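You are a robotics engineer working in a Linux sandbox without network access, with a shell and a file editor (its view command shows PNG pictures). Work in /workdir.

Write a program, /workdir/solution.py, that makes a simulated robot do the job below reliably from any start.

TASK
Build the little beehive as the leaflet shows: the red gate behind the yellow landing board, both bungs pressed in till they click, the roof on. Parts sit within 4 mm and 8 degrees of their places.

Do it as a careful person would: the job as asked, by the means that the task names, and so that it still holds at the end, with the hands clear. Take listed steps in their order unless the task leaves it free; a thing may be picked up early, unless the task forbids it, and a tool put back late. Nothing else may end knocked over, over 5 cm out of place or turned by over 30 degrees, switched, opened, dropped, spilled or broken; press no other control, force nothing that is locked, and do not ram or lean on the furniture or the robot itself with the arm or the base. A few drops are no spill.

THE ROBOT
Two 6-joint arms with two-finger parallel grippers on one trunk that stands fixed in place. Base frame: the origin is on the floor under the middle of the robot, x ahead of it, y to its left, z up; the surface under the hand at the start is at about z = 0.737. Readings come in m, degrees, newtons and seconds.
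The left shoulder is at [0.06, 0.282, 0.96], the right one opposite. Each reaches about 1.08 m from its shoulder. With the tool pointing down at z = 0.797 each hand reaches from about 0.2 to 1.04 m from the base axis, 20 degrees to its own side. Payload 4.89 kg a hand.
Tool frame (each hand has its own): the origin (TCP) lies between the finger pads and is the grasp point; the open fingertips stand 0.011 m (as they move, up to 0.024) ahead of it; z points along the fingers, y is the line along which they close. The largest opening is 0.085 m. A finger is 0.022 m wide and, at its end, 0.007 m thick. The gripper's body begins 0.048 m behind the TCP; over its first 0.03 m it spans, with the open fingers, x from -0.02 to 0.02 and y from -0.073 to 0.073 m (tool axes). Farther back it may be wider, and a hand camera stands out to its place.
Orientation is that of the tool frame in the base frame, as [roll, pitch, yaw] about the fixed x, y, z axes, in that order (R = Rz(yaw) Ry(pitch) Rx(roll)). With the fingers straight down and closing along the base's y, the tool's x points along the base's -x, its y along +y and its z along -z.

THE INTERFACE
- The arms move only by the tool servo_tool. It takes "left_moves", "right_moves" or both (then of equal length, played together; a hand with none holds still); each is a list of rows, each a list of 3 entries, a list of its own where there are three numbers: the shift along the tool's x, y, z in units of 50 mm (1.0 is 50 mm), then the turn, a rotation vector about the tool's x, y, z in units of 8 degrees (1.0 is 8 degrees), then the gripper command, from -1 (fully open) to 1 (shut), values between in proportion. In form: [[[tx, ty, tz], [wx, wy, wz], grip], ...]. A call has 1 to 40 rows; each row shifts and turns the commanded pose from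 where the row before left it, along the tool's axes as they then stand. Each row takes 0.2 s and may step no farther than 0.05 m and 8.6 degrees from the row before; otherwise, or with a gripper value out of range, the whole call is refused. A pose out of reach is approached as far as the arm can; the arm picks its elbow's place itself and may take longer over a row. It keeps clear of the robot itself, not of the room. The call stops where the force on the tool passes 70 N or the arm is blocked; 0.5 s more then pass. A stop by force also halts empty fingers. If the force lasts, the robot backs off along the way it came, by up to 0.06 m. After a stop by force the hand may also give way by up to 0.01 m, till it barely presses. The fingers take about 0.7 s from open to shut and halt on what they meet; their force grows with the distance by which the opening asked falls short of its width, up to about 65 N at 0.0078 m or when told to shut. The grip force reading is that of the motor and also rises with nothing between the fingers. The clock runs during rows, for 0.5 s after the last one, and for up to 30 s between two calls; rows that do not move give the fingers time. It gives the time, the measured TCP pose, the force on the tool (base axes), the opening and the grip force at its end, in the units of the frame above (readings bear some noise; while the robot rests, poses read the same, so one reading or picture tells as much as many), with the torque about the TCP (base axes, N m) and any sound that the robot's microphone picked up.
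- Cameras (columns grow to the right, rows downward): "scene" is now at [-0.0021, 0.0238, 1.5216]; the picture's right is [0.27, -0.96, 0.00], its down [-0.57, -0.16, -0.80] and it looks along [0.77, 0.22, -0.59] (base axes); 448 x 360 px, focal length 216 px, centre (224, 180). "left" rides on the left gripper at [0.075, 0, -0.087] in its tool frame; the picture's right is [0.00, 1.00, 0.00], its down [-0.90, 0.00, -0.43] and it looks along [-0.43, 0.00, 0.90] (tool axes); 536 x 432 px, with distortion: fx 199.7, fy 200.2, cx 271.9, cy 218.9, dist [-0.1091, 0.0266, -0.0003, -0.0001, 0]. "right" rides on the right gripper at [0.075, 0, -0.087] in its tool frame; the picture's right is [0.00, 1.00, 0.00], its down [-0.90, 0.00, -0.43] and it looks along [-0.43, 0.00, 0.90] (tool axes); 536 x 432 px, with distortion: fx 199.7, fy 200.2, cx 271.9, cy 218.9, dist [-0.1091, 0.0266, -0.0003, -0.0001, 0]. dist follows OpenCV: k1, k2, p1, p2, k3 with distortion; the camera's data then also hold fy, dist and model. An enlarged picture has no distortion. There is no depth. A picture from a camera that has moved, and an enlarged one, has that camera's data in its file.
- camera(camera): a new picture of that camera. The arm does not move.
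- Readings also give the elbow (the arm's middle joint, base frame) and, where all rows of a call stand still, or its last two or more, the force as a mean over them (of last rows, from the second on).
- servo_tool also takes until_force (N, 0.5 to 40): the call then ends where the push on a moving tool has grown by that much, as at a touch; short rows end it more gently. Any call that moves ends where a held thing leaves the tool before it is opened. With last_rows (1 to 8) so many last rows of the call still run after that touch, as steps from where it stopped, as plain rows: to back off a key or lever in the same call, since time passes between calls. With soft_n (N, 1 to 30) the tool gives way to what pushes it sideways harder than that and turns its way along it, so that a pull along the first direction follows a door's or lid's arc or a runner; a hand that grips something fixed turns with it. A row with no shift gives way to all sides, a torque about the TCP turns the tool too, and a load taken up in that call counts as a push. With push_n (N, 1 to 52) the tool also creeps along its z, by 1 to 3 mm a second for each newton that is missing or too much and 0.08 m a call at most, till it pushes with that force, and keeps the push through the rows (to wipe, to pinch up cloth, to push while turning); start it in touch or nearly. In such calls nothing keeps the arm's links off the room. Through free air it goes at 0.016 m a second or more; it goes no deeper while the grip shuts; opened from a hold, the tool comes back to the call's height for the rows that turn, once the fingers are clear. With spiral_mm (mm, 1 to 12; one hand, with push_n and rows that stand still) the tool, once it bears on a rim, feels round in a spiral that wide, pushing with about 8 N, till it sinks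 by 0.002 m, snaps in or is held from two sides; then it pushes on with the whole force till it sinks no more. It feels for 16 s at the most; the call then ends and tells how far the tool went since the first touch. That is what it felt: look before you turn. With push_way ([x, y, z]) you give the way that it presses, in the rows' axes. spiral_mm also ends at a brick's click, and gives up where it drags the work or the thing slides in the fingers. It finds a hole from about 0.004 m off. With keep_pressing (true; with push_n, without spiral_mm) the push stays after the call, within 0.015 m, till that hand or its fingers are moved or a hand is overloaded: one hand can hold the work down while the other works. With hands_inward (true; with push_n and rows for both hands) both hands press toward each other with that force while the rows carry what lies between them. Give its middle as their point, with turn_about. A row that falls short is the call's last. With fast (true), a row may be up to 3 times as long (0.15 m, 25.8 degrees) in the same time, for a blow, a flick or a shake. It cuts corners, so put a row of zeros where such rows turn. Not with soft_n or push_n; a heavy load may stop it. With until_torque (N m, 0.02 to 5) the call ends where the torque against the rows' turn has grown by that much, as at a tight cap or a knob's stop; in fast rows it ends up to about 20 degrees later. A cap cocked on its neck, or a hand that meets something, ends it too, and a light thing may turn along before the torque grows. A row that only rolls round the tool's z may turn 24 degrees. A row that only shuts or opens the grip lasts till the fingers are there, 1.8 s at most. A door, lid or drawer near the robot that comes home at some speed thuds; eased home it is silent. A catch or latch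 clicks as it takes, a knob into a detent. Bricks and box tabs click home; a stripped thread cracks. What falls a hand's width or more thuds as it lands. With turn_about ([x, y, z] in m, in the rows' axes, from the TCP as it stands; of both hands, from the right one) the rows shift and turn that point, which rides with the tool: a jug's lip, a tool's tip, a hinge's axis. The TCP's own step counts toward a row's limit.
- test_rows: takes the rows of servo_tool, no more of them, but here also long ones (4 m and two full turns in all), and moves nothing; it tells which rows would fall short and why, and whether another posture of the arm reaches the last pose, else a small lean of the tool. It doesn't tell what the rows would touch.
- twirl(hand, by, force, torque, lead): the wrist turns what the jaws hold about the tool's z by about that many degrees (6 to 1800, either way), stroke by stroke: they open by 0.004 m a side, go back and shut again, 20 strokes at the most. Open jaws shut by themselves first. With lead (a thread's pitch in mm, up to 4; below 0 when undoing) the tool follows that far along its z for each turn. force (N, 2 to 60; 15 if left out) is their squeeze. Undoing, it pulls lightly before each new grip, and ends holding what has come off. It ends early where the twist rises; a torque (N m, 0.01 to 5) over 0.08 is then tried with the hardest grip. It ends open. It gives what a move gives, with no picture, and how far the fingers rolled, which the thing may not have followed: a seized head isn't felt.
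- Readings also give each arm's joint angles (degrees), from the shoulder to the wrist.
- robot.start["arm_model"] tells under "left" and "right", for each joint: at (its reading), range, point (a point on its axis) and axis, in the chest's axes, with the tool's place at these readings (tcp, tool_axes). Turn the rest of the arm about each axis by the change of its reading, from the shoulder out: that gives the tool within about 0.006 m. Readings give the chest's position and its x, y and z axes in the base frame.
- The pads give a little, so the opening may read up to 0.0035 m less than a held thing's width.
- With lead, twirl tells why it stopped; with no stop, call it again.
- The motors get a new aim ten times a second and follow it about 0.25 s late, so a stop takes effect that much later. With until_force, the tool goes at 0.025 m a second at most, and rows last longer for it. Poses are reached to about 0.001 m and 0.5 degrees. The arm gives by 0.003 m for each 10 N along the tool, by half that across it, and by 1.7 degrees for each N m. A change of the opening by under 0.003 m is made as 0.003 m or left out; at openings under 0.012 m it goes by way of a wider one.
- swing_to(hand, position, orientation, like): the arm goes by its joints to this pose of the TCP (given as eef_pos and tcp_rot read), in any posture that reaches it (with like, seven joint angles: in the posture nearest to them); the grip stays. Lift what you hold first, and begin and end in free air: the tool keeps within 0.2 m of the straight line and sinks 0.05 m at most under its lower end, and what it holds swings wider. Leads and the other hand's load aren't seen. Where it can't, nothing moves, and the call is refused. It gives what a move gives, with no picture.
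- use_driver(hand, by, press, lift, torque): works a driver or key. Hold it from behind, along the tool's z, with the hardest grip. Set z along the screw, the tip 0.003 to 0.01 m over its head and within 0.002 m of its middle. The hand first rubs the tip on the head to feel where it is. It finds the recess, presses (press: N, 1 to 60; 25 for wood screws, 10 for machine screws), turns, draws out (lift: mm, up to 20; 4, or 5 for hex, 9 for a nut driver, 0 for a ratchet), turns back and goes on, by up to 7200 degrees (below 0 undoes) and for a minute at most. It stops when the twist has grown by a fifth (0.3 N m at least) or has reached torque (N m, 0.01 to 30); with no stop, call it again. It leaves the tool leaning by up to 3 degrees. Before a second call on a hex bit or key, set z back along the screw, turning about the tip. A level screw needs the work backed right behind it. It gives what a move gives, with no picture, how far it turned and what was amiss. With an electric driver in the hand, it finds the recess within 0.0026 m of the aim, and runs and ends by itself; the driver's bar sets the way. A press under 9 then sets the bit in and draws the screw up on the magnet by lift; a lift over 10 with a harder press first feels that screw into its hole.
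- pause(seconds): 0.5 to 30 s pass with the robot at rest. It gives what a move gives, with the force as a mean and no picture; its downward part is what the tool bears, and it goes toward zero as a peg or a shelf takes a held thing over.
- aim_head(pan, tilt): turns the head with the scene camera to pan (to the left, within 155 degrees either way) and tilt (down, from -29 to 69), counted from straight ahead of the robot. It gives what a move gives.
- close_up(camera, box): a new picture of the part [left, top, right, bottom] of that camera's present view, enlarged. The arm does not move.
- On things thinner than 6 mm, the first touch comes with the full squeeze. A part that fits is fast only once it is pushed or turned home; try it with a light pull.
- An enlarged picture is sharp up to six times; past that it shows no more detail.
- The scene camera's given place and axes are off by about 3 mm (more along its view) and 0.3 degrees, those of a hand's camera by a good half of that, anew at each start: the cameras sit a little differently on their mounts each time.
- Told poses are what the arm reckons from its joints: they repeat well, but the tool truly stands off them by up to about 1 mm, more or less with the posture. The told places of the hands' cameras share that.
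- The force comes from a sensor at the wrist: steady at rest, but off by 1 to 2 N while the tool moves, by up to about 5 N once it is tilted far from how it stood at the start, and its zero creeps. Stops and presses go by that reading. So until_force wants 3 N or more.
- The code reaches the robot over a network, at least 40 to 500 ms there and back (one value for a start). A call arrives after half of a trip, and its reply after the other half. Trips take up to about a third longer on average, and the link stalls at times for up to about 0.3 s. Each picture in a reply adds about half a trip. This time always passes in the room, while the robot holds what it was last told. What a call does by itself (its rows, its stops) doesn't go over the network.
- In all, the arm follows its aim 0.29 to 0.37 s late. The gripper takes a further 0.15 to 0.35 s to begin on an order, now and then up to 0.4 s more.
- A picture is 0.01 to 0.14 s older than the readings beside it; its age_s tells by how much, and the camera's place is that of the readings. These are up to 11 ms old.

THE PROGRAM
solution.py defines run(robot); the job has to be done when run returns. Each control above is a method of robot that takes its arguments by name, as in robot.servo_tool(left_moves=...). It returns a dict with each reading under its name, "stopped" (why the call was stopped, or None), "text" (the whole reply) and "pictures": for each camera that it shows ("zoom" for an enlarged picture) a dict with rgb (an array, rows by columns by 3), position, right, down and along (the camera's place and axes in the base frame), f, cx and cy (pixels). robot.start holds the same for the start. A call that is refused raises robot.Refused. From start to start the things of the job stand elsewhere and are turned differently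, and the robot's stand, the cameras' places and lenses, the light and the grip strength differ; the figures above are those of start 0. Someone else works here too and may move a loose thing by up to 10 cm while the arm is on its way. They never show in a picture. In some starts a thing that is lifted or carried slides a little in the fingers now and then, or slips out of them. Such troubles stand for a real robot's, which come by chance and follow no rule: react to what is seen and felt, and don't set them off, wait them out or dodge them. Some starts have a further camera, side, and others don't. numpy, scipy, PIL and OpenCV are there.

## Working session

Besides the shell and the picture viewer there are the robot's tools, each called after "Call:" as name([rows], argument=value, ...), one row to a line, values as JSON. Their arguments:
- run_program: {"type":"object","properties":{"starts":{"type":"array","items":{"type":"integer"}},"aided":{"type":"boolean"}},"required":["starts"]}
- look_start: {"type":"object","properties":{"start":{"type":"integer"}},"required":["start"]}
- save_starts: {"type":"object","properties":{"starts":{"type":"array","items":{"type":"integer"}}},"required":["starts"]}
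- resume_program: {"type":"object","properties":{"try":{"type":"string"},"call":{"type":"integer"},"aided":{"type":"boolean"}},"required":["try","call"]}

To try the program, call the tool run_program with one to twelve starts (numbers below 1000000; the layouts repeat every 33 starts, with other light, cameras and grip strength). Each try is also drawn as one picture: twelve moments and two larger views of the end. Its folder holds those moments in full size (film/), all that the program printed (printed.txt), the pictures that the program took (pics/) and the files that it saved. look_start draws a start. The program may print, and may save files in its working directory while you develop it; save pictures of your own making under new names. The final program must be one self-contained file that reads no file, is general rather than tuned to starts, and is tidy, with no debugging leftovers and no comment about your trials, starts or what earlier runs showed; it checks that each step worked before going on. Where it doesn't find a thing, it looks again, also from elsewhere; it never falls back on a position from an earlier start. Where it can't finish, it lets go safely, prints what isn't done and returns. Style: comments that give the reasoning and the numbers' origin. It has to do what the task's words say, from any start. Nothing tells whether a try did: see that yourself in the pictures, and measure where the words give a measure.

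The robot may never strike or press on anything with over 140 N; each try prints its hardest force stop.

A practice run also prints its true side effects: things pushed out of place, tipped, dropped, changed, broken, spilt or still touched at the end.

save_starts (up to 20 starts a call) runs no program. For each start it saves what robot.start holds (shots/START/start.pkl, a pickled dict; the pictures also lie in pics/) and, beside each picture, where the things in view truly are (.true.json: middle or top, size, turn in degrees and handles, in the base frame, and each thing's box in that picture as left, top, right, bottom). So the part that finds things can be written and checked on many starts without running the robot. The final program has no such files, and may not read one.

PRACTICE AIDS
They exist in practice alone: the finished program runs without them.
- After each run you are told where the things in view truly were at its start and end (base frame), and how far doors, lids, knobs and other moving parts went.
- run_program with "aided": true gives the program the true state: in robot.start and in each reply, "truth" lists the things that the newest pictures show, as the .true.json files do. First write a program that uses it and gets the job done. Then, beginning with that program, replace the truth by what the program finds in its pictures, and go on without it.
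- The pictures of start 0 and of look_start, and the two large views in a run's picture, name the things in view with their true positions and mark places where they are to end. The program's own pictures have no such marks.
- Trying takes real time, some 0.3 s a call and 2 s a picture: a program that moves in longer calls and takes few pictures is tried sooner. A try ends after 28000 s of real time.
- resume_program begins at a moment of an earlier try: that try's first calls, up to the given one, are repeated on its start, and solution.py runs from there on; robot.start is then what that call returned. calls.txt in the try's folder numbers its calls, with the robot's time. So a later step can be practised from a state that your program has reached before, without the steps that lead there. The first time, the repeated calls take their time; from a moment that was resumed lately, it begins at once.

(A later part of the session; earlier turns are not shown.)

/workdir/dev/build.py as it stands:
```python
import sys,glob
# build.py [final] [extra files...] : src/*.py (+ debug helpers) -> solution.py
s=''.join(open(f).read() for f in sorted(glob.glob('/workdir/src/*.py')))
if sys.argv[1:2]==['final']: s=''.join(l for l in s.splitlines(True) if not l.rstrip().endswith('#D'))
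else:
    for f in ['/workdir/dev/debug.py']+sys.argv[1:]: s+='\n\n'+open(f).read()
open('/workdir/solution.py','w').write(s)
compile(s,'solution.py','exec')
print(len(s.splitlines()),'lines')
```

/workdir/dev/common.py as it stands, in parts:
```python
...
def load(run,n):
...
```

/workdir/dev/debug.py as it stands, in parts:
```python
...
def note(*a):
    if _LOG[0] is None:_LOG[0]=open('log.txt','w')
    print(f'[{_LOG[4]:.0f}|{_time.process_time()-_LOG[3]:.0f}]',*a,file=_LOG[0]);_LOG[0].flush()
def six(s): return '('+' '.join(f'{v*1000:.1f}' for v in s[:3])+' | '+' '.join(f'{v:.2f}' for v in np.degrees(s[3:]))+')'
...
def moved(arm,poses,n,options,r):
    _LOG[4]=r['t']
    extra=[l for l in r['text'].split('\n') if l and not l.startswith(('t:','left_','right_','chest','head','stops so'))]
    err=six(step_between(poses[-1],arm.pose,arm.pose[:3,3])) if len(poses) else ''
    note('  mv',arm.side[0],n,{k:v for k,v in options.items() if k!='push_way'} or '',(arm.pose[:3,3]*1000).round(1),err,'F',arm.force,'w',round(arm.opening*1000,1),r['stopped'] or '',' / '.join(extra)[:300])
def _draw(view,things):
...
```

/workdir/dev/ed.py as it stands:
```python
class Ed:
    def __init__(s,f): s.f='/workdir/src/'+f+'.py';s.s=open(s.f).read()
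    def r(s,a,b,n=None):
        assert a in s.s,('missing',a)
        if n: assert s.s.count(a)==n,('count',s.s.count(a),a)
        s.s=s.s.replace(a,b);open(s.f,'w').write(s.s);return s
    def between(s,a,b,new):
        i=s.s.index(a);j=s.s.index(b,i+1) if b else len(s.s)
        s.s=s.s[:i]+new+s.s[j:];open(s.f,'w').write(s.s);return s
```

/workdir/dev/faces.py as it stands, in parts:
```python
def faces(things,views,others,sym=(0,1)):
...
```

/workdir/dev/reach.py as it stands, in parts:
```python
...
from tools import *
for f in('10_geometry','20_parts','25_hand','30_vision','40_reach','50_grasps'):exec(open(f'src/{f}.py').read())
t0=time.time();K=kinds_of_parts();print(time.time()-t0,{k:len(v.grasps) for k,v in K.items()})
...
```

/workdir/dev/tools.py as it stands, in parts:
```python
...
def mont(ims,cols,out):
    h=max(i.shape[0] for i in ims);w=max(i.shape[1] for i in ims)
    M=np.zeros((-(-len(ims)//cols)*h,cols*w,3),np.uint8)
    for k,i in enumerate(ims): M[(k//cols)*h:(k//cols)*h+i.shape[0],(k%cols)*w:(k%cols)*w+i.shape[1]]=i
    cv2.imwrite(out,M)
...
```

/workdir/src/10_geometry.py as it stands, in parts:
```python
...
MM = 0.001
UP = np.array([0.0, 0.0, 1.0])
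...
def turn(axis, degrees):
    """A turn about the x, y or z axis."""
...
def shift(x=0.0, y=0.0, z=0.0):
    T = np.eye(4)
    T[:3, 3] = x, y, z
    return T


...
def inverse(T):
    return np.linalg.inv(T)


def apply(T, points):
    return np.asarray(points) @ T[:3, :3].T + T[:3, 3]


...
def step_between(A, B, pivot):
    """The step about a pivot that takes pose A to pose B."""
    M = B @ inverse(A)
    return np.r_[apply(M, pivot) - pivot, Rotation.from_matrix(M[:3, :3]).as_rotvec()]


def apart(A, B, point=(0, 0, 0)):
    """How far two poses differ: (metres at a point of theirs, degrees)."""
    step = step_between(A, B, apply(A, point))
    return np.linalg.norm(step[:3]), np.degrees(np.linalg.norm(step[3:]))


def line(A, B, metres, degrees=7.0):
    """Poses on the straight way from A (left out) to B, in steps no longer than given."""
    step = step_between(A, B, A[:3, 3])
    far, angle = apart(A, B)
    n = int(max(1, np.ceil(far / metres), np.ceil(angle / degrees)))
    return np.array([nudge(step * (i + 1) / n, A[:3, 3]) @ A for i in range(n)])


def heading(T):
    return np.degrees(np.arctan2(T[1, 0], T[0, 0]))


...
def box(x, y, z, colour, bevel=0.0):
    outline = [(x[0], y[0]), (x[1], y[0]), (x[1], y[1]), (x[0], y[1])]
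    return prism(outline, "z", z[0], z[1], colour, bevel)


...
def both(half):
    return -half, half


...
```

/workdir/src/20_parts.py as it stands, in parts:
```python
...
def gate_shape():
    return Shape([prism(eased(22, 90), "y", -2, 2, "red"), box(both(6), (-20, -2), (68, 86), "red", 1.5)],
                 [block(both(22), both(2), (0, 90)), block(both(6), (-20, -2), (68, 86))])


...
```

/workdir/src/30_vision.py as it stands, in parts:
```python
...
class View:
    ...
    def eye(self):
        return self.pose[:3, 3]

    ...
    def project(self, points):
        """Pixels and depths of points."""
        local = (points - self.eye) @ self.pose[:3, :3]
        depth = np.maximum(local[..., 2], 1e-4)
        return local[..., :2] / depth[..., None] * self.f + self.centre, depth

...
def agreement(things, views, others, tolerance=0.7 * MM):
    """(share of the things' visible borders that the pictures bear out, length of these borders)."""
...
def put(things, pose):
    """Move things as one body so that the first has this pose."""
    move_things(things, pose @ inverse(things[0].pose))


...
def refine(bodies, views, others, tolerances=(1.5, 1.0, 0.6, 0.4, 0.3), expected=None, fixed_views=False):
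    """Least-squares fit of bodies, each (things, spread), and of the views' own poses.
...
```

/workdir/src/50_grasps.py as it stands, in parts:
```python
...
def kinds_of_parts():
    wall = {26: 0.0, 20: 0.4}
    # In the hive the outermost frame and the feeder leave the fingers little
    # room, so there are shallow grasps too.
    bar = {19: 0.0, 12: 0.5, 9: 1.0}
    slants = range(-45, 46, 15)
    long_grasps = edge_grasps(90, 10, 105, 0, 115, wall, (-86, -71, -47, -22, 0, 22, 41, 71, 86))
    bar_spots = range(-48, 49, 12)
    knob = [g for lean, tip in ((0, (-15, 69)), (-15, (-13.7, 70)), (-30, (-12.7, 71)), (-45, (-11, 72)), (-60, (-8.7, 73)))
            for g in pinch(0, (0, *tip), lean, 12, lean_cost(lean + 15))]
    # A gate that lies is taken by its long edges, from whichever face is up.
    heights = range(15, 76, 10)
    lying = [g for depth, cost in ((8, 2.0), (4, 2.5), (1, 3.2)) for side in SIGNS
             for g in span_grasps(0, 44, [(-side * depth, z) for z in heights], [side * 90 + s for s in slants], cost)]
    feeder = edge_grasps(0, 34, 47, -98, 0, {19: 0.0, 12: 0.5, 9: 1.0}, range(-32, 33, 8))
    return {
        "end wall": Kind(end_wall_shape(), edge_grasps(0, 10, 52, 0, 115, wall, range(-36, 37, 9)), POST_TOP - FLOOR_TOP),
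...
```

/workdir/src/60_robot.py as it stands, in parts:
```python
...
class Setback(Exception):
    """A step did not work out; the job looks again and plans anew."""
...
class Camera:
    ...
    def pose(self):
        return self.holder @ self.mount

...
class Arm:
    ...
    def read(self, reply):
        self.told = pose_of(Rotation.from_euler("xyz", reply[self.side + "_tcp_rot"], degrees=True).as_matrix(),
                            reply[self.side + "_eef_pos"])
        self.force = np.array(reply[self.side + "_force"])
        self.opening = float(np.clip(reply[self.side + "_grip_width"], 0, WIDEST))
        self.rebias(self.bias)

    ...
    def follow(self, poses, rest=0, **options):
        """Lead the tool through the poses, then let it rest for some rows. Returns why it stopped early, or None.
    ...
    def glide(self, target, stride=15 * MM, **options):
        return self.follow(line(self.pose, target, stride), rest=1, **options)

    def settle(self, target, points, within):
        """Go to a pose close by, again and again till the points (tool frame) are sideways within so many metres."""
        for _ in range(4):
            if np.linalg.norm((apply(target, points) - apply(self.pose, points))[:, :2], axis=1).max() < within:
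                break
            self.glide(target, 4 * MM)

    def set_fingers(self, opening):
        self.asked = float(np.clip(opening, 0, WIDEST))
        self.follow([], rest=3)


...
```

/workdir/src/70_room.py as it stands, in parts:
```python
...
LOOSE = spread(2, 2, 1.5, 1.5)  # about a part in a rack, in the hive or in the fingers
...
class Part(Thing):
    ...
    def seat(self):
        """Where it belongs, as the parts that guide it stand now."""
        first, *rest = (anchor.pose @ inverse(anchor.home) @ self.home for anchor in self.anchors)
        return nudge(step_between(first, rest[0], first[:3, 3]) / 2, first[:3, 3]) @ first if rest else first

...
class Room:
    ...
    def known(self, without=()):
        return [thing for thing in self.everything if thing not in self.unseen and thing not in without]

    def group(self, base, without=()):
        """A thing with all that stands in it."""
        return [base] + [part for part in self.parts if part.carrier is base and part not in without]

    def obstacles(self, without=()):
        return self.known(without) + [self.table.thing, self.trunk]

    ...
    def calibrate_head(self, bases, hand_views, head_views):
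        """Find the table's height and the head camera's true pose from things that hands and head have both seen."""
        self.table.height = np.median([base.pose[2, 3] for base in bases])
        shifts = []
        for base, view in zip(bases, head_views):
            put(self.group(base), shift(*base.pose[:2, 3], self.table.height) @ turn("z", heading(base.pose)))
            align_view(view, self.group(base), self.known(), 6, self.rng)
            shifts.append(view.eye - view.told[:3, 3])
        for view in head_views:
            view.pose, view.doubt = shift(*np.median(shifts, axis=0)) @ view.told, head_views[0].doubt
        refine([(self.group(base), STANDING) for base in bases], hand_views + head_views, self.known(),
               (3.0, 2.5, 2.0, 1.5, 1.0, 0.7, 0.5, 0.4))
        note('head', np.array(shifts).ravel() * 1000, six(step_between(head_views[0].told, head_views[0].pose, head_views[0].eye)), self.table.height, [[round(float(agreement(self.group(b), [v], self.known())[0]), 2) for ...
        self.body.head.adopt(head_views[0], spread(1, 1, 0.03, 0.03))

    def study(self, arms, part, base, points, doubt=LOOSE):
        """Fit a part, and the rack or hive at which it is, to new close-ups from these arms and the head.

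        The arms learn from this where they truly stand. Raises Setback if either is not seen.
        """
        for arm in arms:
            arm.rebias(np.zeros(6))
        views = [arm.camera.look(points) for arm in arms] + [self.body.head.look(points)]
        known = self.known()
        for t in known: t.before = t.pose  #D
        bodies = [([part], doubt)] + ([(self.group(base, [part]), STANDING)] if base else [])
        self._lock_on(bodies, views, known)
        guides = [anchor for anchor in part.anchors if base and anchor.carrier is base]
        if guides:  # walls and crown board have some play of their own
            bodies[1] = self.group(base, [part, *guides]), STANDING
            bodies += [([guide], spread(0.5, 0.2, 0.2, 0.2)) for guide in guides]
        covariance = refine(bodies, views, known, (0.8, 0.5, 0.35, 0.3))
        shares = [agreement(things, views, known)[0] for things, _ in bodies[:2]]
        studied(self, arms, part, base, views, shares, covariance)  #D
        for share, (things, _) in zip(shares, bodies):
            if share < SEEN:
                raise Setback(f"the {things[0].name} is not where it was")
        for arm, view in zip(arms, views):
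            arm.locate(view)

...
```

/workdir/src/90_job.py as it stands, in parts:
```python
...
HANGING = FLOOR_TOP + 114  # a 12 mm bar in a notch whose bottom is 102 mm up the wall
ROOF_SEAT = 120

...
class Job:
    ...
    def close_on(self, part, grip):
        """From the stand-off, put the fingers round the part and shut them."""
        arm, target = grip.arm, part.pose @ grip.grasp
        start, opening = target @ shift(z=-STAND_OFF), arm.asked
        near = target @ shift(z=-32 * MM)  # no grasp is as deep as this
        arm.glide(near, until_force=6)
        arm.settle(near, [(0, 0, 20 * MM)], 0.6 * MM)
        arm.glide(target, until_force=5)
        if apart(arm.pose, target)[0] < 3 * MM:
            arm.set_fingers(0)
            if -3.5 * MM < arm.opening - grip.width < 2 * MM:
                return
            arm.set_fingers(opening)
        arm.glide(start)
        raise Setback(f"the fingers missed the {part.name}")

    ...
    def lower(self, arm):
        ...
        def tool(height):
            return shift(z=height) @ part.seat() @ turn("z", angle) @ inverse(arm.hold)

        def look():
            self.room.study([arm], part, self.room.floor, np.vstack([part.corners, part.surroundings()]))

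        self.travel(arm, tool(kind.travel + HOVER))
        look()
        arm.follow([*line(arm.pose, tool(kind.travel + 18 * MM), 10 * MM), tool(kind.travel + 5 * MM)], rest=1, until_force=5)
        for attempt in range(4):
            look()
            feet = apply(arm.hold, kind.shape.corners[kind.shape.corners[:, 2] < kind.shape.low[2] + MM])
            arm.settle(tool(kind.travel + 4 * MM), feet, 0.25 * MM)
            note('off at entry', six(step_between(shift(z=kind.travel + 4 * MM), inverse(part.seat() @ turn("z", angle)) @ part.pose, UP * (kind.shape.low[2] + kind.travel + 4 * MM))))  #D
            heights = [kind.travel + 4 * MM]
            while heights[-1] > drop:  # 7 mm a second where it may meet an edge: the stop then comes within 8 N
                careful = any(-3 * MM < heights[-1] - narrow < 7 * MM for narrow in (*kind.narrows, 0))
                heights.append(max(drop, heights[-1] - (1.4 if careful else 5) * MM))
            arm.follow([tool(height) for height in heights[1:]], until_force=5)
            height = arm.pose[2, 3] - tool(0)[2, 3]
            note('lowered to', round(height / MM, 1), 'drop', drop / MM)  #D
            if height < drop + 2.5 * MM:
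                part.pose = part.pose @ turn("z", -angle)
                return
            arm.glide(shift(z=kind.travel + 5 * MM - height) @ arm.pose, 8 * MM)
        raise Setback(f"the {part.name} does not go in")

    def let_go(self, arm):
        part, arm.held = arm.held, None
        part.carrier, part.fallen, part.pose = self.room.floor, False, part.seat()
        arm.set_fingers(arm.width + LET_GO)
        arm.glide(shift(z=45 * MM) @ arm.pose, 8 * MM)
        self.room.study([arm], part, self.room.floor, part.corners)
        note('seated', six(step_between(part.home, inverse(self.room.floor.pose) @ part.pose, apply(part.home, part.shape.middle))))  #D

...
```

View /workdir/tmp/m.png

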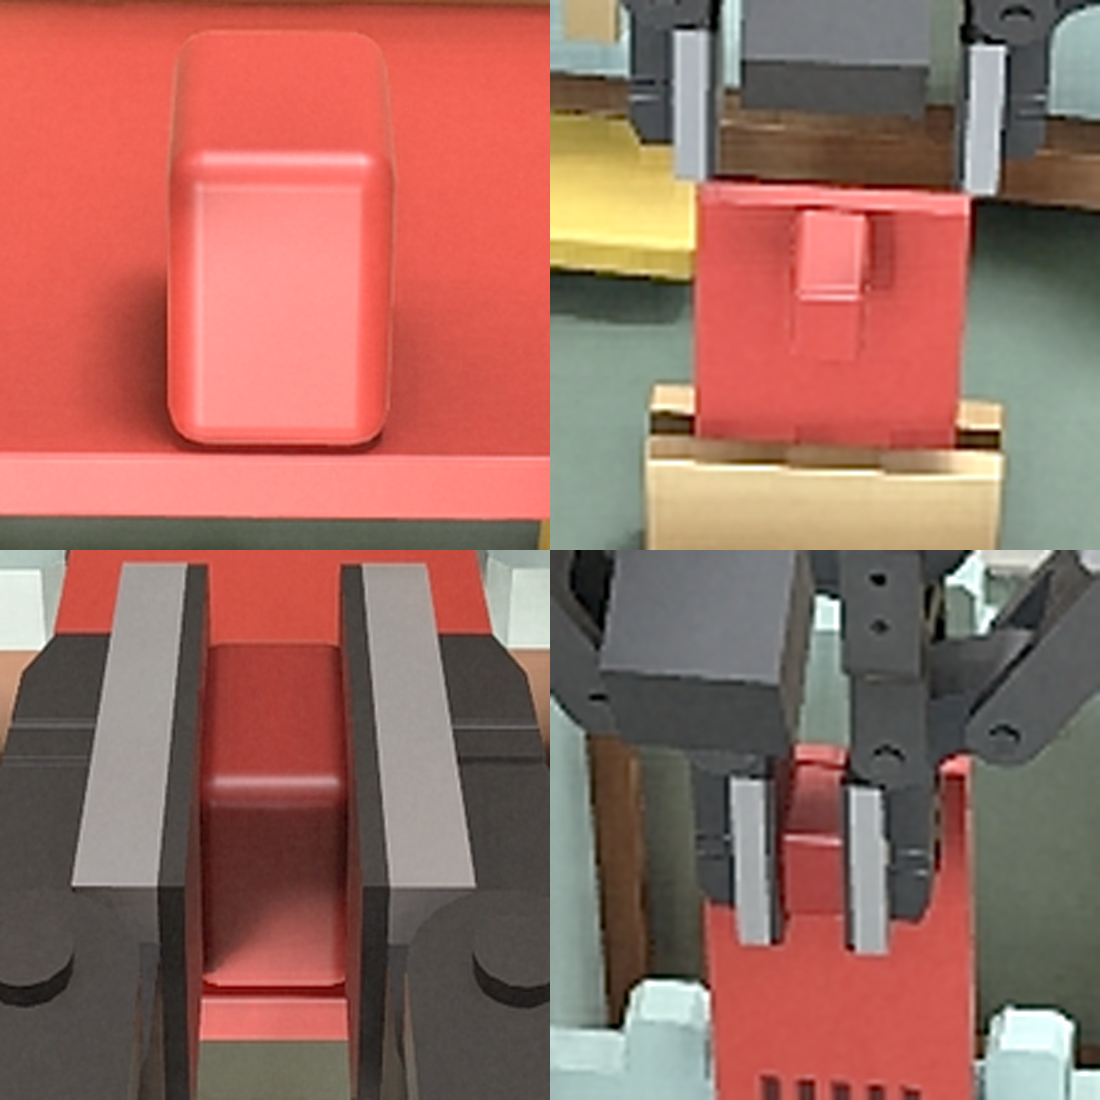

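```bash
cd /workdir && cat >> dev/common.py <<'E'
def wire(v,things,centre,r,size=550,gain=True):
    im=np.ascontiguousarray(v.rgb[:,:,::-1].astype(np.uint8))
    p=v.project(centre)[0].astype(int);x0,y0=max(p[0]-r,0),max(p[1]-r,0)
    c=np.zeros((2*r,2*r,3),np.uint8);q=im[y0:y0+2*r,x0:x0+2*r];c[:q.shape[0],:q.shape[1]]=q
    if gain:c=np.clip((c/255.)**0.7*280,0,255).astype(np.uint8)
    c=cv2.resize(c,(size,size),interpolation=cv2.INTER_CUBIC);k=size/(2*r)
    for t in things:
        for s in t.shape.solids:
            P=(v.project(apply(t.pose,s.corners))[0]-[x0,y0]+.5)*k-.5
            e=apply(inverse(t.pose),v.eye)
            for i,j,f,g in s.edges:
                if max(s.planes[f]@np.r_[e,1],s.planes[g]@np.r_[e,1])>0:
                    cv2.line(c,tuple((P[i]*16).astype(int).tolist()),tuple((P[j]*16).astype(int).tolist()),(255,255,0),1,cv2.LINE_AA,4)
    return c
E
cat > /tmp/a.py <<'E'
exec(open('/workdir/dev/common.py').read())
ims=[]
for n in (21,22):
    V,T=load('009_start16',n)
    g=[t for t in T if t.name=='gate'][0]
    if n==22:g.pose=g.before
    for v in V:
        ims.append(wire(v,[g],apply(g.pose,(0,-0.005,0.06)),215 if v.own is not None else 70))
mont(ims,2,'/workdir/tmp/m.png')
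E
python3 /tmp/a.py
```

```text
(no output)
```

View /workdir/tmp/m.png

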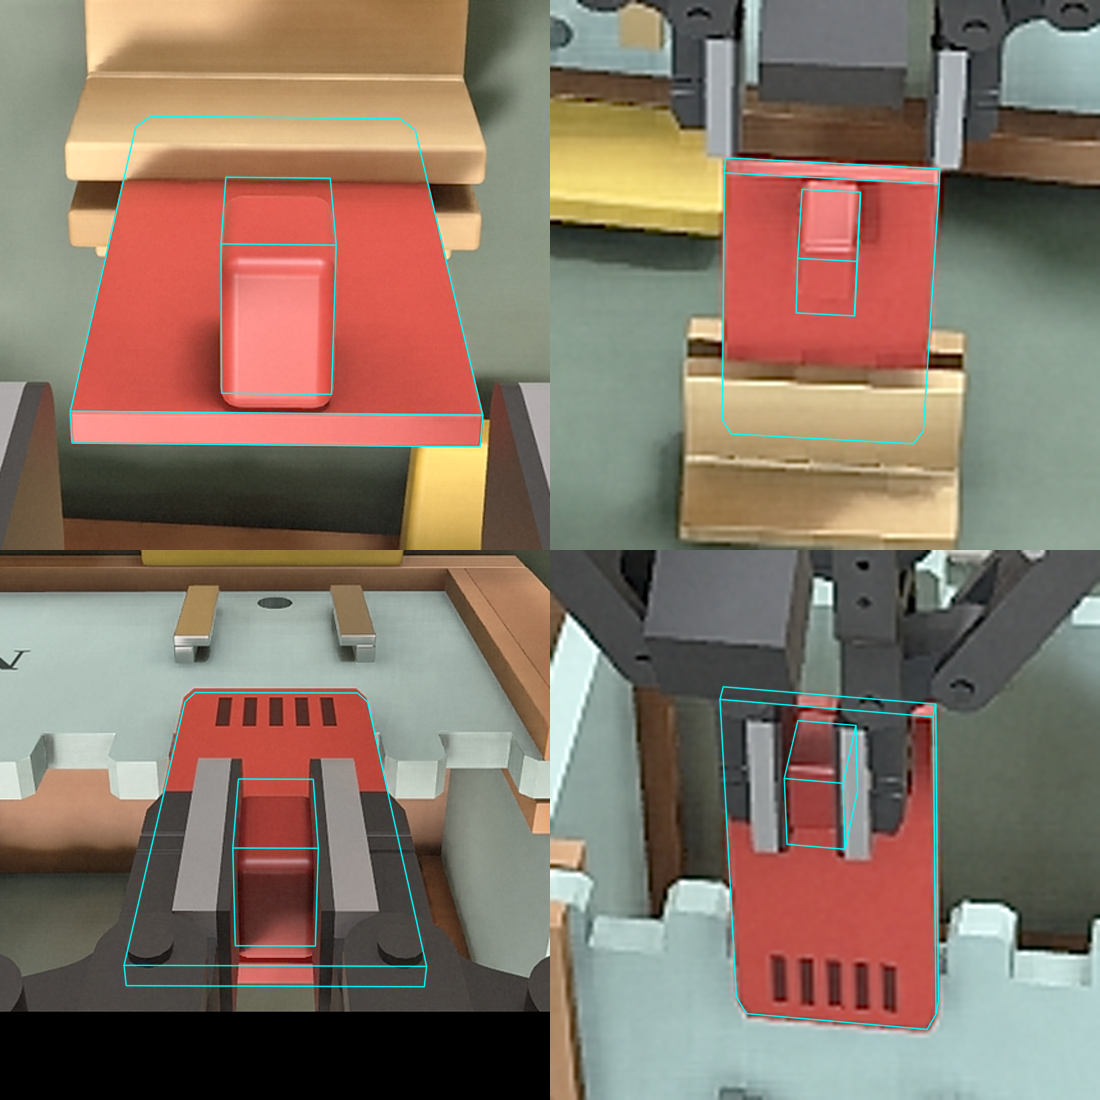

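```bash
cd /workdir && sed -i 's/(-20, -2), (68, 86)/(-20, -2), (71, 89)/g' src/20_parts.py && cat > /tmp/a.py <<'E'
exec(open('/workdir/dev/common.py').read())
ims=[]
for n in (21,22,23):
    V,T=load('009_start16',n)
    g=[t for t in T if t.name=='gate'][0]
    if n==22:g.pose=g.before
    if n==23:g.pose=V[0].pose@H
    P=g.pose
    refine([([g],LOOSE)],V,T,(1.4,1,.6,.4,.3),fixed_views=True)
    H=inverse(V[0].pose)@g.pose
    print(n,six(step_between(np.eye(4),inverse(P)@g.pose,np.array([0,0,.08]))),agreement([g],V,T))
    faces([g],V,T,sym=(0,));print()
    if n>21: faces([t for t in T if t.name=='numbered long wall'],V,T,sym=());print()
    for v in V:
        ims.append(wire(v,[g],apply(g.pose,(0,-0.005,0.06)),215 if v.own is not None else 70))
mont(ims[:4],2,'/workdir/tmp/m.png')
E
python3 /tmp/a.py
```

```text
21 (-0.0 0.0 -0.0 | -0.02 -0.01 0.01) (np.float64(0.8611505572010262), np.float64(0.501))Traceback (most recent call last):
  File "/tmp/a.py", line 12, in <module>
    faces([g],V,T,sym=(0,));print()
    ^^^^^
NameError: name 'faces' is not defined
```

View /workdir/tmp/m.png

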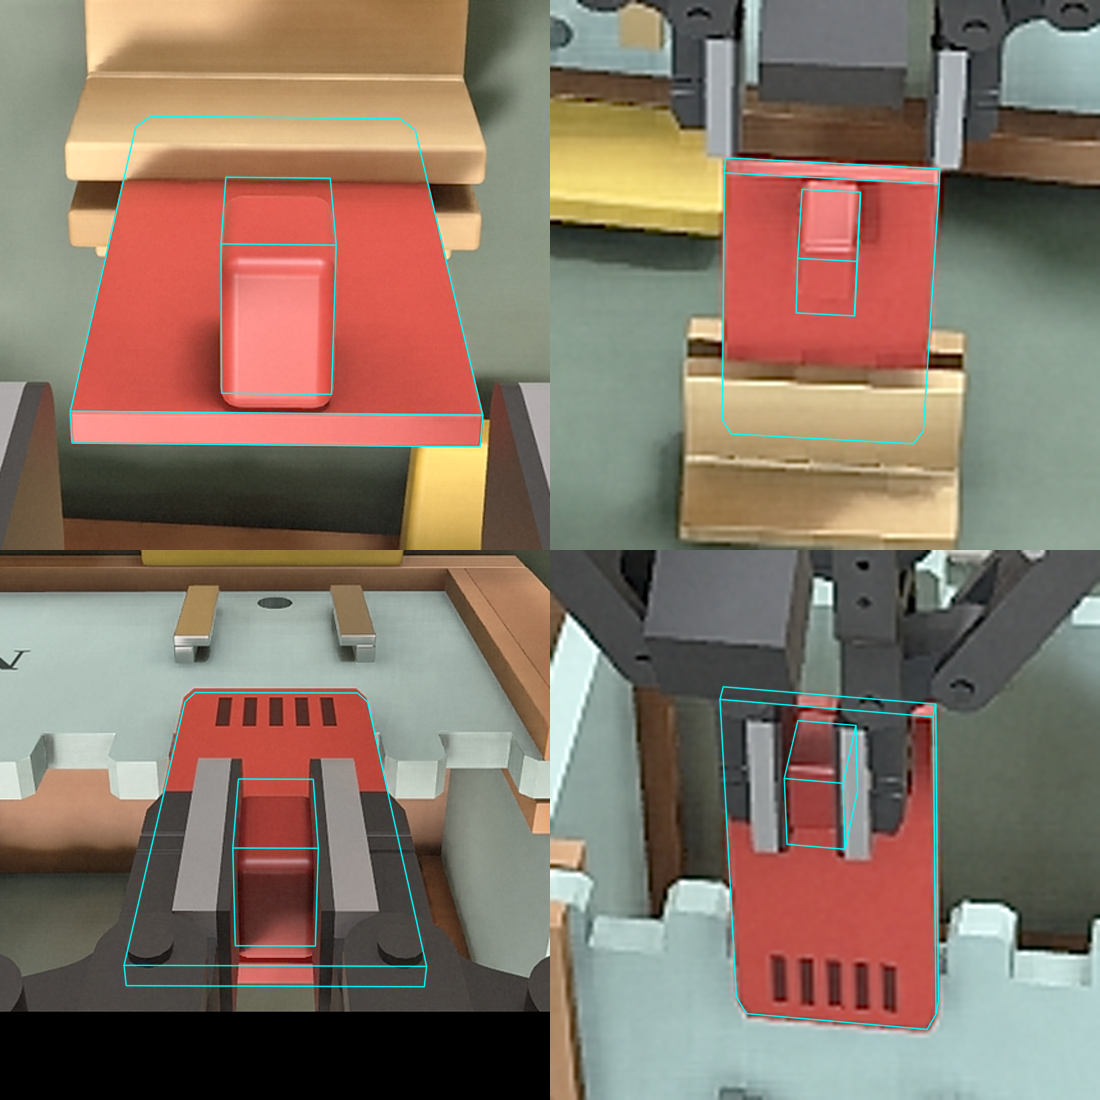

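```bash
cd /workdir && echo "exec(open('/workdir/dev/faces.py').read())" >> dev/common.py && python3 /tmp/a.py
```

```text
21 (-0.0 0.0 -0.0 | -0.02 -0.01 0.01) (np.float64(0.8611505572010262), np.float64(0.501))

 gate: -z71.0->72.04(5) 
22 (0.5 0.2 0.2 | -1.10 0.19 0.26) (np.float64(0.9406148568117633), np.float64(0.4221835163713952))

 gate: +x6.0->5.70(16) -y-20.0->-19.25(10) 

 numbered long wall: +y-5.0->-4.83(8) +y5.0->4.82(54) +z102.0->101.36(18) +z115.0->114.43(64) -x61.5->61.32(6) 
23 (-0.1 -0.0 -0.2 | 0.13 0.05 0.13) (np.float64(0.9353163088102188), np.float64(0.41368351637139517))

 gate: +x6.0->5.65(15) +z90.0->89.25(4) -z71.0->71.19(5) 

 numbered long wall: +y-10.1->-9.55(4) +y-5.0->-4.65(6) +z102.0->101.41(17) +z115.0->114.43(54) -x61.5->61.26(6) 
```

```bash
cd /workdir && cp solution.py tmp/sol_prev.py && cat > solution.py <<'E'
import numpy as np, pickle
from scipy.spatial.transform import Rotation as Ro
def run(robot):
    L=[]
    def go(rows,tag,**k):
        r=robot.servo_tool(left_moves=rows,**k);L.append((tag,rows,r['left_eef_pos'],r['left_tcp_rot'],r['left_joint angles'],r['t']));return r
    Z=[[0,0,0],[0,0,0],-1]
    r=go([[[0,0,0],[0.6,0.4,0.7],-1]]*5+[Z],'turn')
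    print([k for k in r]);print(r['text'])
    for k in range(14): go([[[0.004,0,0],[0,0,0],-1],Z],'x')
    for k in range(8): go([[[-0.004,0,0],[0,0,0],-1],Z],'-x')
    for a in range(3):
        w=[0,0,0];w[a]=0.1/8
        for k in range(14): go([[[0,0,0],w,-1],Z],'w%d'%a)
    pickle.dump(L,open('q.pkl','wb'))
E
```

```text
(no output)
```

Call:
run_program(starts=[0], aided=true)

```text
start 0: the program ran to its end; ended at 84 s after 65 calls; force stops 0; side effects: none; picture: runs/010_start0/film.png
truly, at the start (base frame, m): hive floor middle [0.782, 0.174, 0.808], turned -88.0 degrees; end wall middle [0.682, -0.053, 0.802], turned -79.0 degrees; end wall middle [0.707, -0.186, 0.802], turned -79.0 degrees; plain long wall middle [0.651, -0.128, 0.802], turned -79.0 degrees; numbered long wall middle [0.602, -0.137, 0.802], turned -79.0 degrees; entrance gate middle [0.637, 0.066, 0.79], turned -68.0 degrees; wax frame middle [0.889, -0.007, 0.814], turned -91.0 degrees; wax frame middle [0.888, -0.041, 0.814], turned -91.0 degrees; wax frame middle [0.888, -0.075, 0.814], turned -91.0 degrees; wax frame middle [0.887, -0.109, 0.814], turned -91.0 degrees; wax frame middle [0.887, -0.143, 0.814], turned -91.0 degrees; queen excluder middle [0.886, -0.175, 0.808], turned -91.0 degrees; syrup feeder middle [0.886, -0.215, 0.814], turned -91.0 degrees; crown board middle [0.592, 0.485, 0.749], turned -84.0 degrees; hive roof middle [0.824, 0.52, 0.778], turned -79.0 degrees; cork bung middle [0.631, 0.314, 0.747], turned -86.0 degrees
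truly, at the end (base frame, m): hive floor middle [0.782, 0.174, 0.808], turned -88.0 degrees; end wall middle [0.682, -0.053, 0.802], turned -79.0 degrees; end wall middle [0.707, -0.186, 0.802], turned -79.0 degrees; plain long wall middle [0.651, -0.128, 0.802], turned -79.0 degrees; numbered long wall middle [0.602, -0.137, 0.802], turned -79.0 degrees; entrance gate middle [0.637, 0.066, 0.79], turned -68.0 degrees; wax frame middle [0.889, -0.007, 0.814], turned -91.0 degrees; wax frame middle [0.888, -0.041, 0.814], turned -91.0 degrees; wax frame middle [0.888, -0.075, 0.814], turned -91.0 degrees; wax frame middle [0.887, -0.109, 0.814], turned -91.0 degrees; wax frame middle [0.887, -0.143, 0.814], turned -91.0 degrees; queen excluder middle [0.886, -0.175, 0.808], turned -91.0 degrees; syrup feeder middle [0.886, -0.215, 0.814], turned -91.0 degrees; crown board middle [0.592, 0.485, 0.749], turned -84.0 degrees; hive roof middle [0.824, 0.52, 0.778], turned -79.0 degrees; cork bung middle [0.631, 0.314, 0.747], turned -86.0 degrees
['stopped', 'text', 't', 'left_eef_pos', 'left_tcp_rot', 'left_force', 'left_wrist_torque', 'left_grip_width', 'left_gripper_force', 'left_joint angles', 'left_elbow', 'right_eef_pos', 'right_tcp_rot', 'right_force', 'right_wrist_torque', 'right_grip_width', 'right_gripper_force', 'right_joint angles', 'right_elbow', "left joints allow a turn about the tool's z of", 'chest position', 'chest axes', 'head pan, tilt', 'truth', 'pictures']
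t: 2.0
left_eef_pos: [0.5351, 0.2855, 1.0018]
left_tcp_rot: [-152.7, -9.0, 149.6]
left_force: [-0.7, 0.8, 1.6]
left_wrist_torque: [0.0, -0.19, 0.05]
left_grip_width: 0.0851
left_gripper_force: 0.1
left_joint angles: [-8.1, 11.3, 0.0, 96.8, 83.9, 74.2, -39.7]
left_elbow: [0.1429, 0.425, 1.3772]
right_eef_pos: [0.5272, -0.1908, 1.077]
right_tcp_rot: [-180.0, 0.1, -180.0]
right_force: [0.1, 0.0, -0.1]
right_wrist_torque: [0.0, 0.02, -0.01]
right_grip_width: 0.0851
right_gripper_force: 0.1
right_joint angles: [11.2, 2.2, 0.0, 97.5, 99.8, 90.0, 11.3]
right_elbow: [0.0741, -0.4099, 1.385]
left joints allow a turn about the tool's z of: [130.0, -210.0]
chest position: [-0.0001, 0.0, 0.9599]
chest axes: [[1.0, 0.0, 0.0001], [0.0, 1.0, 0.0001], [-0.0001, -0.0001, 1.0]]
head pan, tilt: [15.8, 36.5]
```

```bash
cd /workdir && python3 -c "
import pickle,numpy as np
from scipy.spatial.transform import Rotation as Ro
np.set_printoptions(precision=2,suppress=True,linewidth=200)
L=pickle.load(open('runs/010_start0/q.pkl','rb'))
R0=Ro.from_euler('xyz',L[0][3],degrees=True)
for t,rows,p,r,j,_ in L:
    R=Ro.from_euler('xyz',r,degrees=True)
    print(t,np.array(p)*1000,np.array(r),(R*R0.inv()).as_rotvec(degrees=True))
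"
```

```text
turn [ 535.1  285.5 1001.8] [-152.7   -9.   149.6] [0. 0. 0.]
x [ 535.1  285.5 1001.8] [-152.8   -9.   149.6] [ 0.09 -0.05 -0.02]
x [ 535.1  285.5 1001.8] [-152.8   -9.   149.6] [ 0.09 -0.05 -0.02]
x [ 534.4  285.4 1001.7] [-152.8   -9.   149.6] [ 0.09 -0.05 -0.02]
x [ 534.4  285.5 1001.6] [-152.8   -9.   149.6] [ 0.09 -0.05 -0.02]
x [ 534.4  285.5 1001.6] [-152.8   -9.   149.6] [ 0.09 -0.05 -0.02]
x [ 534.4  285.5 1001.6] [-152.8   -9.   149.6] [ 0.09 -0.05 -0.02]
x [ 534.1  286.5 1001.6] [-152.8   -9.   149.6] [ 0.09 -0.05 -0.02]
x [ 534.1  286.5 1001.6] [-152.8   -9.   149.6] [ 0.09 -0.05 -0.02]
x [ 533.3  286.1 1001.8] [-152.8   -9.   149.6] [ 0.09 -0.05 -0.02]
x [ 533.3  286.1 1001.7] [-152.8   -9.   149.6] [ 0.09 -0.05 -0.02]
x [ 533.3  286.1 1001.7] [-152.8   -9.   149.6] [ 0.09 -0.05 -0.02]
x [ 533.3  286.1 1001.7] [-152.8   -9.   149.6] [ 0.09 -0.05 -0.02]
x [ 533.3  286.1 1001.7] [-152.8   -9.   149.6] [ 0.09 -0.05 -0.02]
x [ 533.1  287.2 1001.6] [-152.8   -9.   149.6] [ 0.09 -0.05 -0.02]
-x [ 533.1  287.2 1001.6] [-152.8   -9.   149.6] [ 0.09 -0.05 -0.02]
-x [ 533.3  286.6 1001.6] [-152.8   -9.   149.6] [ 0.09 -0.05 -0.02]
-x [ 533.3  286.6 1001.6] [-152.8   -9.   149.6] [ 0.09 -0.05 -0.02]
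-x [ 533.3  286.6 1001.6] [-152.8   -9.   149.6] [ 0.09 -0.05 -0.02]
-x [ 533.3  286.6 1001.6] [-152.8   -9.   149.6] [ 0.09 -0.05 -0.02]
-x [ 533.3  286.6 1001.6] [-152.8   -9.   149.6] [ 0.09 -0.05 -0.02]
-x [ 534.2  286.1 1001.5] [-152.8   -9.   149.6] [ 0.09 -0.05 -0.02]
-x [ 534.2  286.1 1001.5] [-152.8   -9.   149.6] [ 0.09 -0.05 -0.02]
w0 [ 534.2  286.1 1001.5] [-152.8   -9.   149.6] [ 0.09 -0.05 -0.02]
w0 [ 534.2  286.1 1001.5] [-152.8   -9.   149.6] [ 0.09 -0.05 -0.02]
w0 [ 534.2  286.1 1001.5] [-152.8   -9.   149.6] [ 0.09 -0.05 -0.02]
w0 [ 534.2  286.2 1001.5] [-152.4   -9.4  149.6] [-0.05  0.49  0.05]
w0 [ 534.3  286.2 1001.5] [-152.4   -9.4  149.6] [-0.05  0.49  0.05]
w0 [ 534.2  286.2 1001.5] [-152.1   -9.   149.5] [-0.51  0.3  -0.01]
w0 [ 534.2  286.2 1001.5] [-152.1   -9.   149.5] [-0.51  0.3  -0.01]
w0 [ 534.2  286.2 1001.5] [-152.1   -9.   149.5] [-0.51  0.3  -0.01]
w0 [ 534.2  286.2 1001.5] [-152.1   -9.   149.5] [-0.51  0.3  -0.01]
w0 [ 534.2  286.2 1001.5] [-152.1   -9.   149.5] [-0.51  0.3  -0.01]
w0 [ 534.3  286.2 1001.5] [-151.7   -9.3  149.5] [-0.7   0.76  0.06]
w0 [ 534.3  286.2 1001.4] [-151.7   -9.3  149.5] [-0.7   0.76  0.06]
w0 [ 534.3  286.3 1001.4] [-151.3   -9.   149.4] [-1.19  0.7   0.02]
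w0 [ 534.3  286.3 1001.4] [-151.3   -9.   149.4] [-1.19  0.7   0.02]
w1 [ 534.3  286.3 1001.4] [-151.3   -9.   149.4] [-1.19  0.7   0.02]
w1 [ 534.3  286.3 1001.4] [-151.3   -9.   149.4] [-1.19  0.7   0.02]
w1 [ 534.3  286.3 1001.4] [-151.3   -9.   149.4] [-1.19  0.7   0.02]
w1 [ 534.4  286.2 1001.5] [-151.3   -9.7  149.4] [-0.84  1.3   0.03]
w1 [ 534.4  286.2 1001.4] [-151.3   -9.7  149.4] [-0.84  1.3   0.03]
w1 [ 534.4  286.2 1001.4] [-151.3   -9.7  148.9] [-0.83  1.31 -0.47]
w1 [ 534.4  286.2 1001.4] [-151.3   -9.7  148.9] [-0.83  1.31 -0.47]
w1 [ 534.4  286.2 1001.4] [-151.3   -9.7  148.9] [-0.83  1.31 -0.47]
w1 [ 534.4  286.2 1001.4] [-151.3   -9.7  148.9] [-0.83  1.31 -0.47]
w1 [ 534.4  286.2 1001.4] [-151.3   -9.7  148.9] [-0.83  1.31 -0.47]
w1 [ 534.4  286.2 1001.4] [-151.3   -9.7  148.9] [-0.83  1.31 -0.47]
w1 [ 534.5  286.1 1001.4] [-151.3  -10.4  148.9] [-0.47  1.91 -0.46]
w1 [ 534.5  286.2 1001.4] [-151.3  -10.4  148.9] [-0.47  1.91 -0.46]
w1 [ 534.5  286.2 1001.4] [-151.3  -10.4  148.9] [-0.47  1.91 -0.46]
w2 [ 534.5  286.1 1001.4] [-151.3  -10.4  148.9] [-0.47  1.91 -0.46]
w2 [ 534.5  286.1 1001.4] [-151.3  -10.4  148.4] [-0.46  1.91 -0.96]
w2 [ 534.5  286.1 1001.4] [-151.3  -10.4  148.4] [-0.46  1.91 -0.96]
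w2 [ 534.5  286.1 1001.4] [-151.3  -10.4  148.4] [-0.46  1.91 -0.96]
w2 [ 534.5  286.1 1001.4] [-151.3  -10.4  148.4] [-0.46  1.91 -0.96]
w2 [ 534.5  286.1 1001.4] [-151.3  -10.4  148.4] [-0.46  1.91 -0.96]
w2 [ 534.5  286.2 1001.4] [-151.   -10.   147.8] [-0.91  1.73 -1.52]
w2 [ 534.5  286.2 1001.4] [-151.   -10.   147.8] [-0.91  1.73 -1.52]
w2 [ 534.5  286.2 1001.4] [-151.   -10.   147.8] [-0.91  1.73 -1.52]
w2 [ 534.5  286.2 1001.4] [-151.   -10.   147.8] [-0.91  1.73 -1.52]
w2 [ 534.5  286.2 1001.4] [-151.   -10.   147.8] [-0.91  1.73 -1.52]
w2 [ 534.5  286.2 1001.4] [-151.   -10.   147.8] [-0.91  1.73 -1.52]
w2 [ 533.7  285.9 1001.5] [-151.3   -9.8  147.5] [-0.76  1.4  -1.87]
w2 [ 534.   286.1 1001.4] [-151.2   -9.8  147.5] [-0.85  1.45 -1.85]
```

```bash
cd /workdir && grep -m1 "commanded pose now" runs/009_start16/log.txt | cut -c100-700 && cat > /tmp/e.py <<'E'
import sys;sys.path.insert(0,'/workdir/dev')
from ed import Ed
e=Ed('60_robot')
e.between('    def settle(','    def set_fingers','''    def settle(self, target, point):
        """Go to a pose close by so that a point (tool frame) comes as near to its place as it can.

        The arm moves in whole millimetres and half degrees. So it is turned
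        first, and what the turn leaves at the point is made up by whole steps.
        """
        for _ in range(3):
            far, angle = apart(self.pose, target)
            if far > 2 * MM or angle > 0.35:
                self.glide(target, 4 * MM)
        for _ in range(2):
            miss = (apply(target, point) - apply(self.pose, point)) / MM
            if np.abs(miss[:2]).max() > 0.55:
                self.glide(shift(*np.rint(miss) * MM) @ self.pose)

''')
e=Ed('90_job')
e.r("arm.settle(near, [(0, 0, 20 * MM)], 0.6 * MM)\n        arm.glide(target, until_force=5)","arm.settle(near, (0, 0, 50 * MM))\n        arm.glide(arm.pose @ shift(z=32 * MM), until_force=5)")
e.between('        for attempt in range(4):\n            look()','    def let_go','''        for attempt in range(4):
            look()
            arm.settle(tool(kind.travel + 5 * MM), apply(arm.hold, UP * kind.shape.low[2]))
            note('off at entry', six(step_between(shift(z=kind.travel + 5 * MM), inverse(part.seat() @ turn("z", angle)) @ part.pose, UP * (kind.shape.low[2] + kind.travel + 5 * MM))))  #D
            for force in (5, 10, 15):  # once inside its guides, a part that rubs may be pushed harder
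                heights = [height()]
                while heights[-1] > drop:  # 7 mm a second where it may meet an edge: the stop then comes within 8 N
                    careful = any(-3 * MM < heights[-1] - narrow < 7 * MM for narrow in (*kind.narrows, 0))
                    heights.append(max(drop, heights[-1] - (1.4 if careful else 5) * MM))
                arm.follow([shift(z=h - heights[0]) @ arm.pose for h in heights[1:]], until_force=force)
                if part.name == "roof": arm.glide(shift(z=-12 * MM) @ arm.pose, 1.4 * MM, until_force=7)  #D
                note('lowered to', round(height() / MM, 1), 'drop', drop / MM)  #D
                if height() < drop + 2.5 * MM:
                    part.pose = part.pose @ turn("z", -angle)
                    return
                if height() > kind.travel - 2.5 * MM:
                    break
            arm.glide(shift(z=kind.travel + 5 * MM - height()) @ arm.pose, 8 * MM)
        raise Setback(f"the {part.name} does not go in")

''')
e.r('''        def look():''','''        def height():
            return arm.pose[2, 3] - tool(0)[2, 3]

        def look():''')
e.r("ROOF_SEAT = 120","ROOF_SEAT = 124")
e=Ed('70_room')
e.r('''        known = self.known()
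        for t in known: t.before''','''        known = self.known()
        if base:
            self.level(base)
        for t in known: t.before''')
e.r('''            put(self.group(base), shift(*base.pose[:2, 3], self.table.height) @ turn("z", heading(base.pose)))
''','''            self.level(base)
''')
e.r('''    def obstacles(self''','''    def level(self, base):
        """Stand a thing square on the table, so that small errors in height and tilt do not add up."""
        put(self.group(base), shift(*base.pose[:2, 3], self.table.height) @ turn("z", heading(base.pose)))

    def obstacles(self''')
e=Ed('50_grasps')
e.r("((0, (-15, 69)), (-15, (-13.7, 70)), (-30, (-12.7, 71)), (-45, (-11, 72)), (-60, (-8.7, 73)))","((0, (-15, 71)), (-15, (-13.7, 72)), (-30, (-12.7, 73)), (-45, (-11, 74)), (-60, (-8.7, 75)))")
e=Ed('20_parts')
e.r('box(both(6), (-20, -2), (71, 89), "red", 1.5)','box(both(6), (-19.7, -2), (71.5, 89), "red", 2.0)')
E
python3 /tmp/e.py && sed -i "s/('t:','left_','right_','chest','head','stops so')/('t:','left_','right_','chest','head','stops so','left joints','right joints')/; s/r\['stopped'\] or ''/(r['stopped'] or '').replace('the force on the tool changed by as much as was asked','TOUCH')[:150]/" dev/debug.py && python3 dev/build.py
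```

```text
-0.2 -0.2] w 11.8 stopped in row 15 (left hand): the force on the tool changed by as much as was asked; the commanded pose now lies on the row's line, as far along as the tool got left joints allow a turn about the tool's z of: [190.0, -160.0] / stopped in row 15 (left hand): the force on the tool changed by as much as was asked; the commanded pose now lies on the row's line, as far along as the tool got
2075 lines
```

Call:
run_program(starts=[16])

```text
start 16: the program ran to its end; ended at 517 s after 266 calls; force stops 0; side effects: none; picture: runs/011_start16/film.png
truly, at the start (base frame, m): hive floor middle [0.71, 0.097, 0.804], turned -89.0 degrees; end wall middle [0.634, -0.132, 0.798], turned -97.0 degrees; end wall middle [0.618, -0.268, 0.798], turned -97.0 degrees; plain long wall middle [0.581, -0.195, 0.798], turned -97.0 degrees; numbered long wall middle [0.532, -0.189, 0.798], turned -97.0 degrees; entrance gate middle [0.559, 0.061, 0.786], turned -86.0 degrees; wax frame middle [0.888, 0.044, 0.81], turned -85.0 degrees; wax frame middle [0.891, 0.01, 0.81], turned -85.0 degrees; wax frame middle [0.894, -0.023, 0.81], turned -85.0 degrees; wax frame middle [0.897, -0.057, 0.81], turned -85.0 degrees; wax frame middle [0.9, -0.091, 0.81], turned -85.0 degrees; queen excluder middle [0.902, -0.123, 0.804], turned -85.0 degrees; syrup feeder middle [0.906, -0.163, 0.81], turned -85.0 degrees; crown board middle [0.6, 0.442, 0.745], turned -89.0 degrees; hive roof middle [0.789, 0.466, 0.774], turned -87.0 degrees; cork bung middle [0.624, 0.274, 0.743], turned -68.0 degrees
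truly, at the end (base frame, m): hive floor middle [0.71, 0.097, 0.804], turned -89.0 degrees; end wall middle [0.724, 0.211, 0.808], turned -179.0 degrees; end wall middle [0.728, -0.017, 0.808], turned -179.0 degrees; plain long wall middle [0.786, 0.1, 0.808], turned -89.0 degrees; numbered long wall middle [0.66, 0.097, 0.808], turned -89.0 degrees; entrance gate middle [0.646, 0.137, 0.796], turned -89.0 degrees; wax frame middle [0.723, 0.186, 0.816], turned -89.0 degrees; wax frame middle [0.723, 0.154, 0.816], turned -89.0 degrees; wax frame middle [0.724, 0.124, 0.816], turned -89.0 degrees; wax frame middle [0.725, 0.092, 0.816], turned -89.0 degrees; wax frame middle [0.725, 0.062, 0.816], turned -89.0 degrees; queen excluder middle [0.727, 0.041, 0.81], turned -89.0 degrees; syrup feeder middle [0.726, 0.017, 0.816], turned -89.0 degrees; crown board middle [0.544, 0.524, 0.745], turned -88.0 degrees; hive roof middle [0.789, 0.466, 0.774], turned -87.0 degrees; cork bung middle [0.624, 0.274, 0.743], turned -68.0 degrees
stopped: the crown board is not where it was
```

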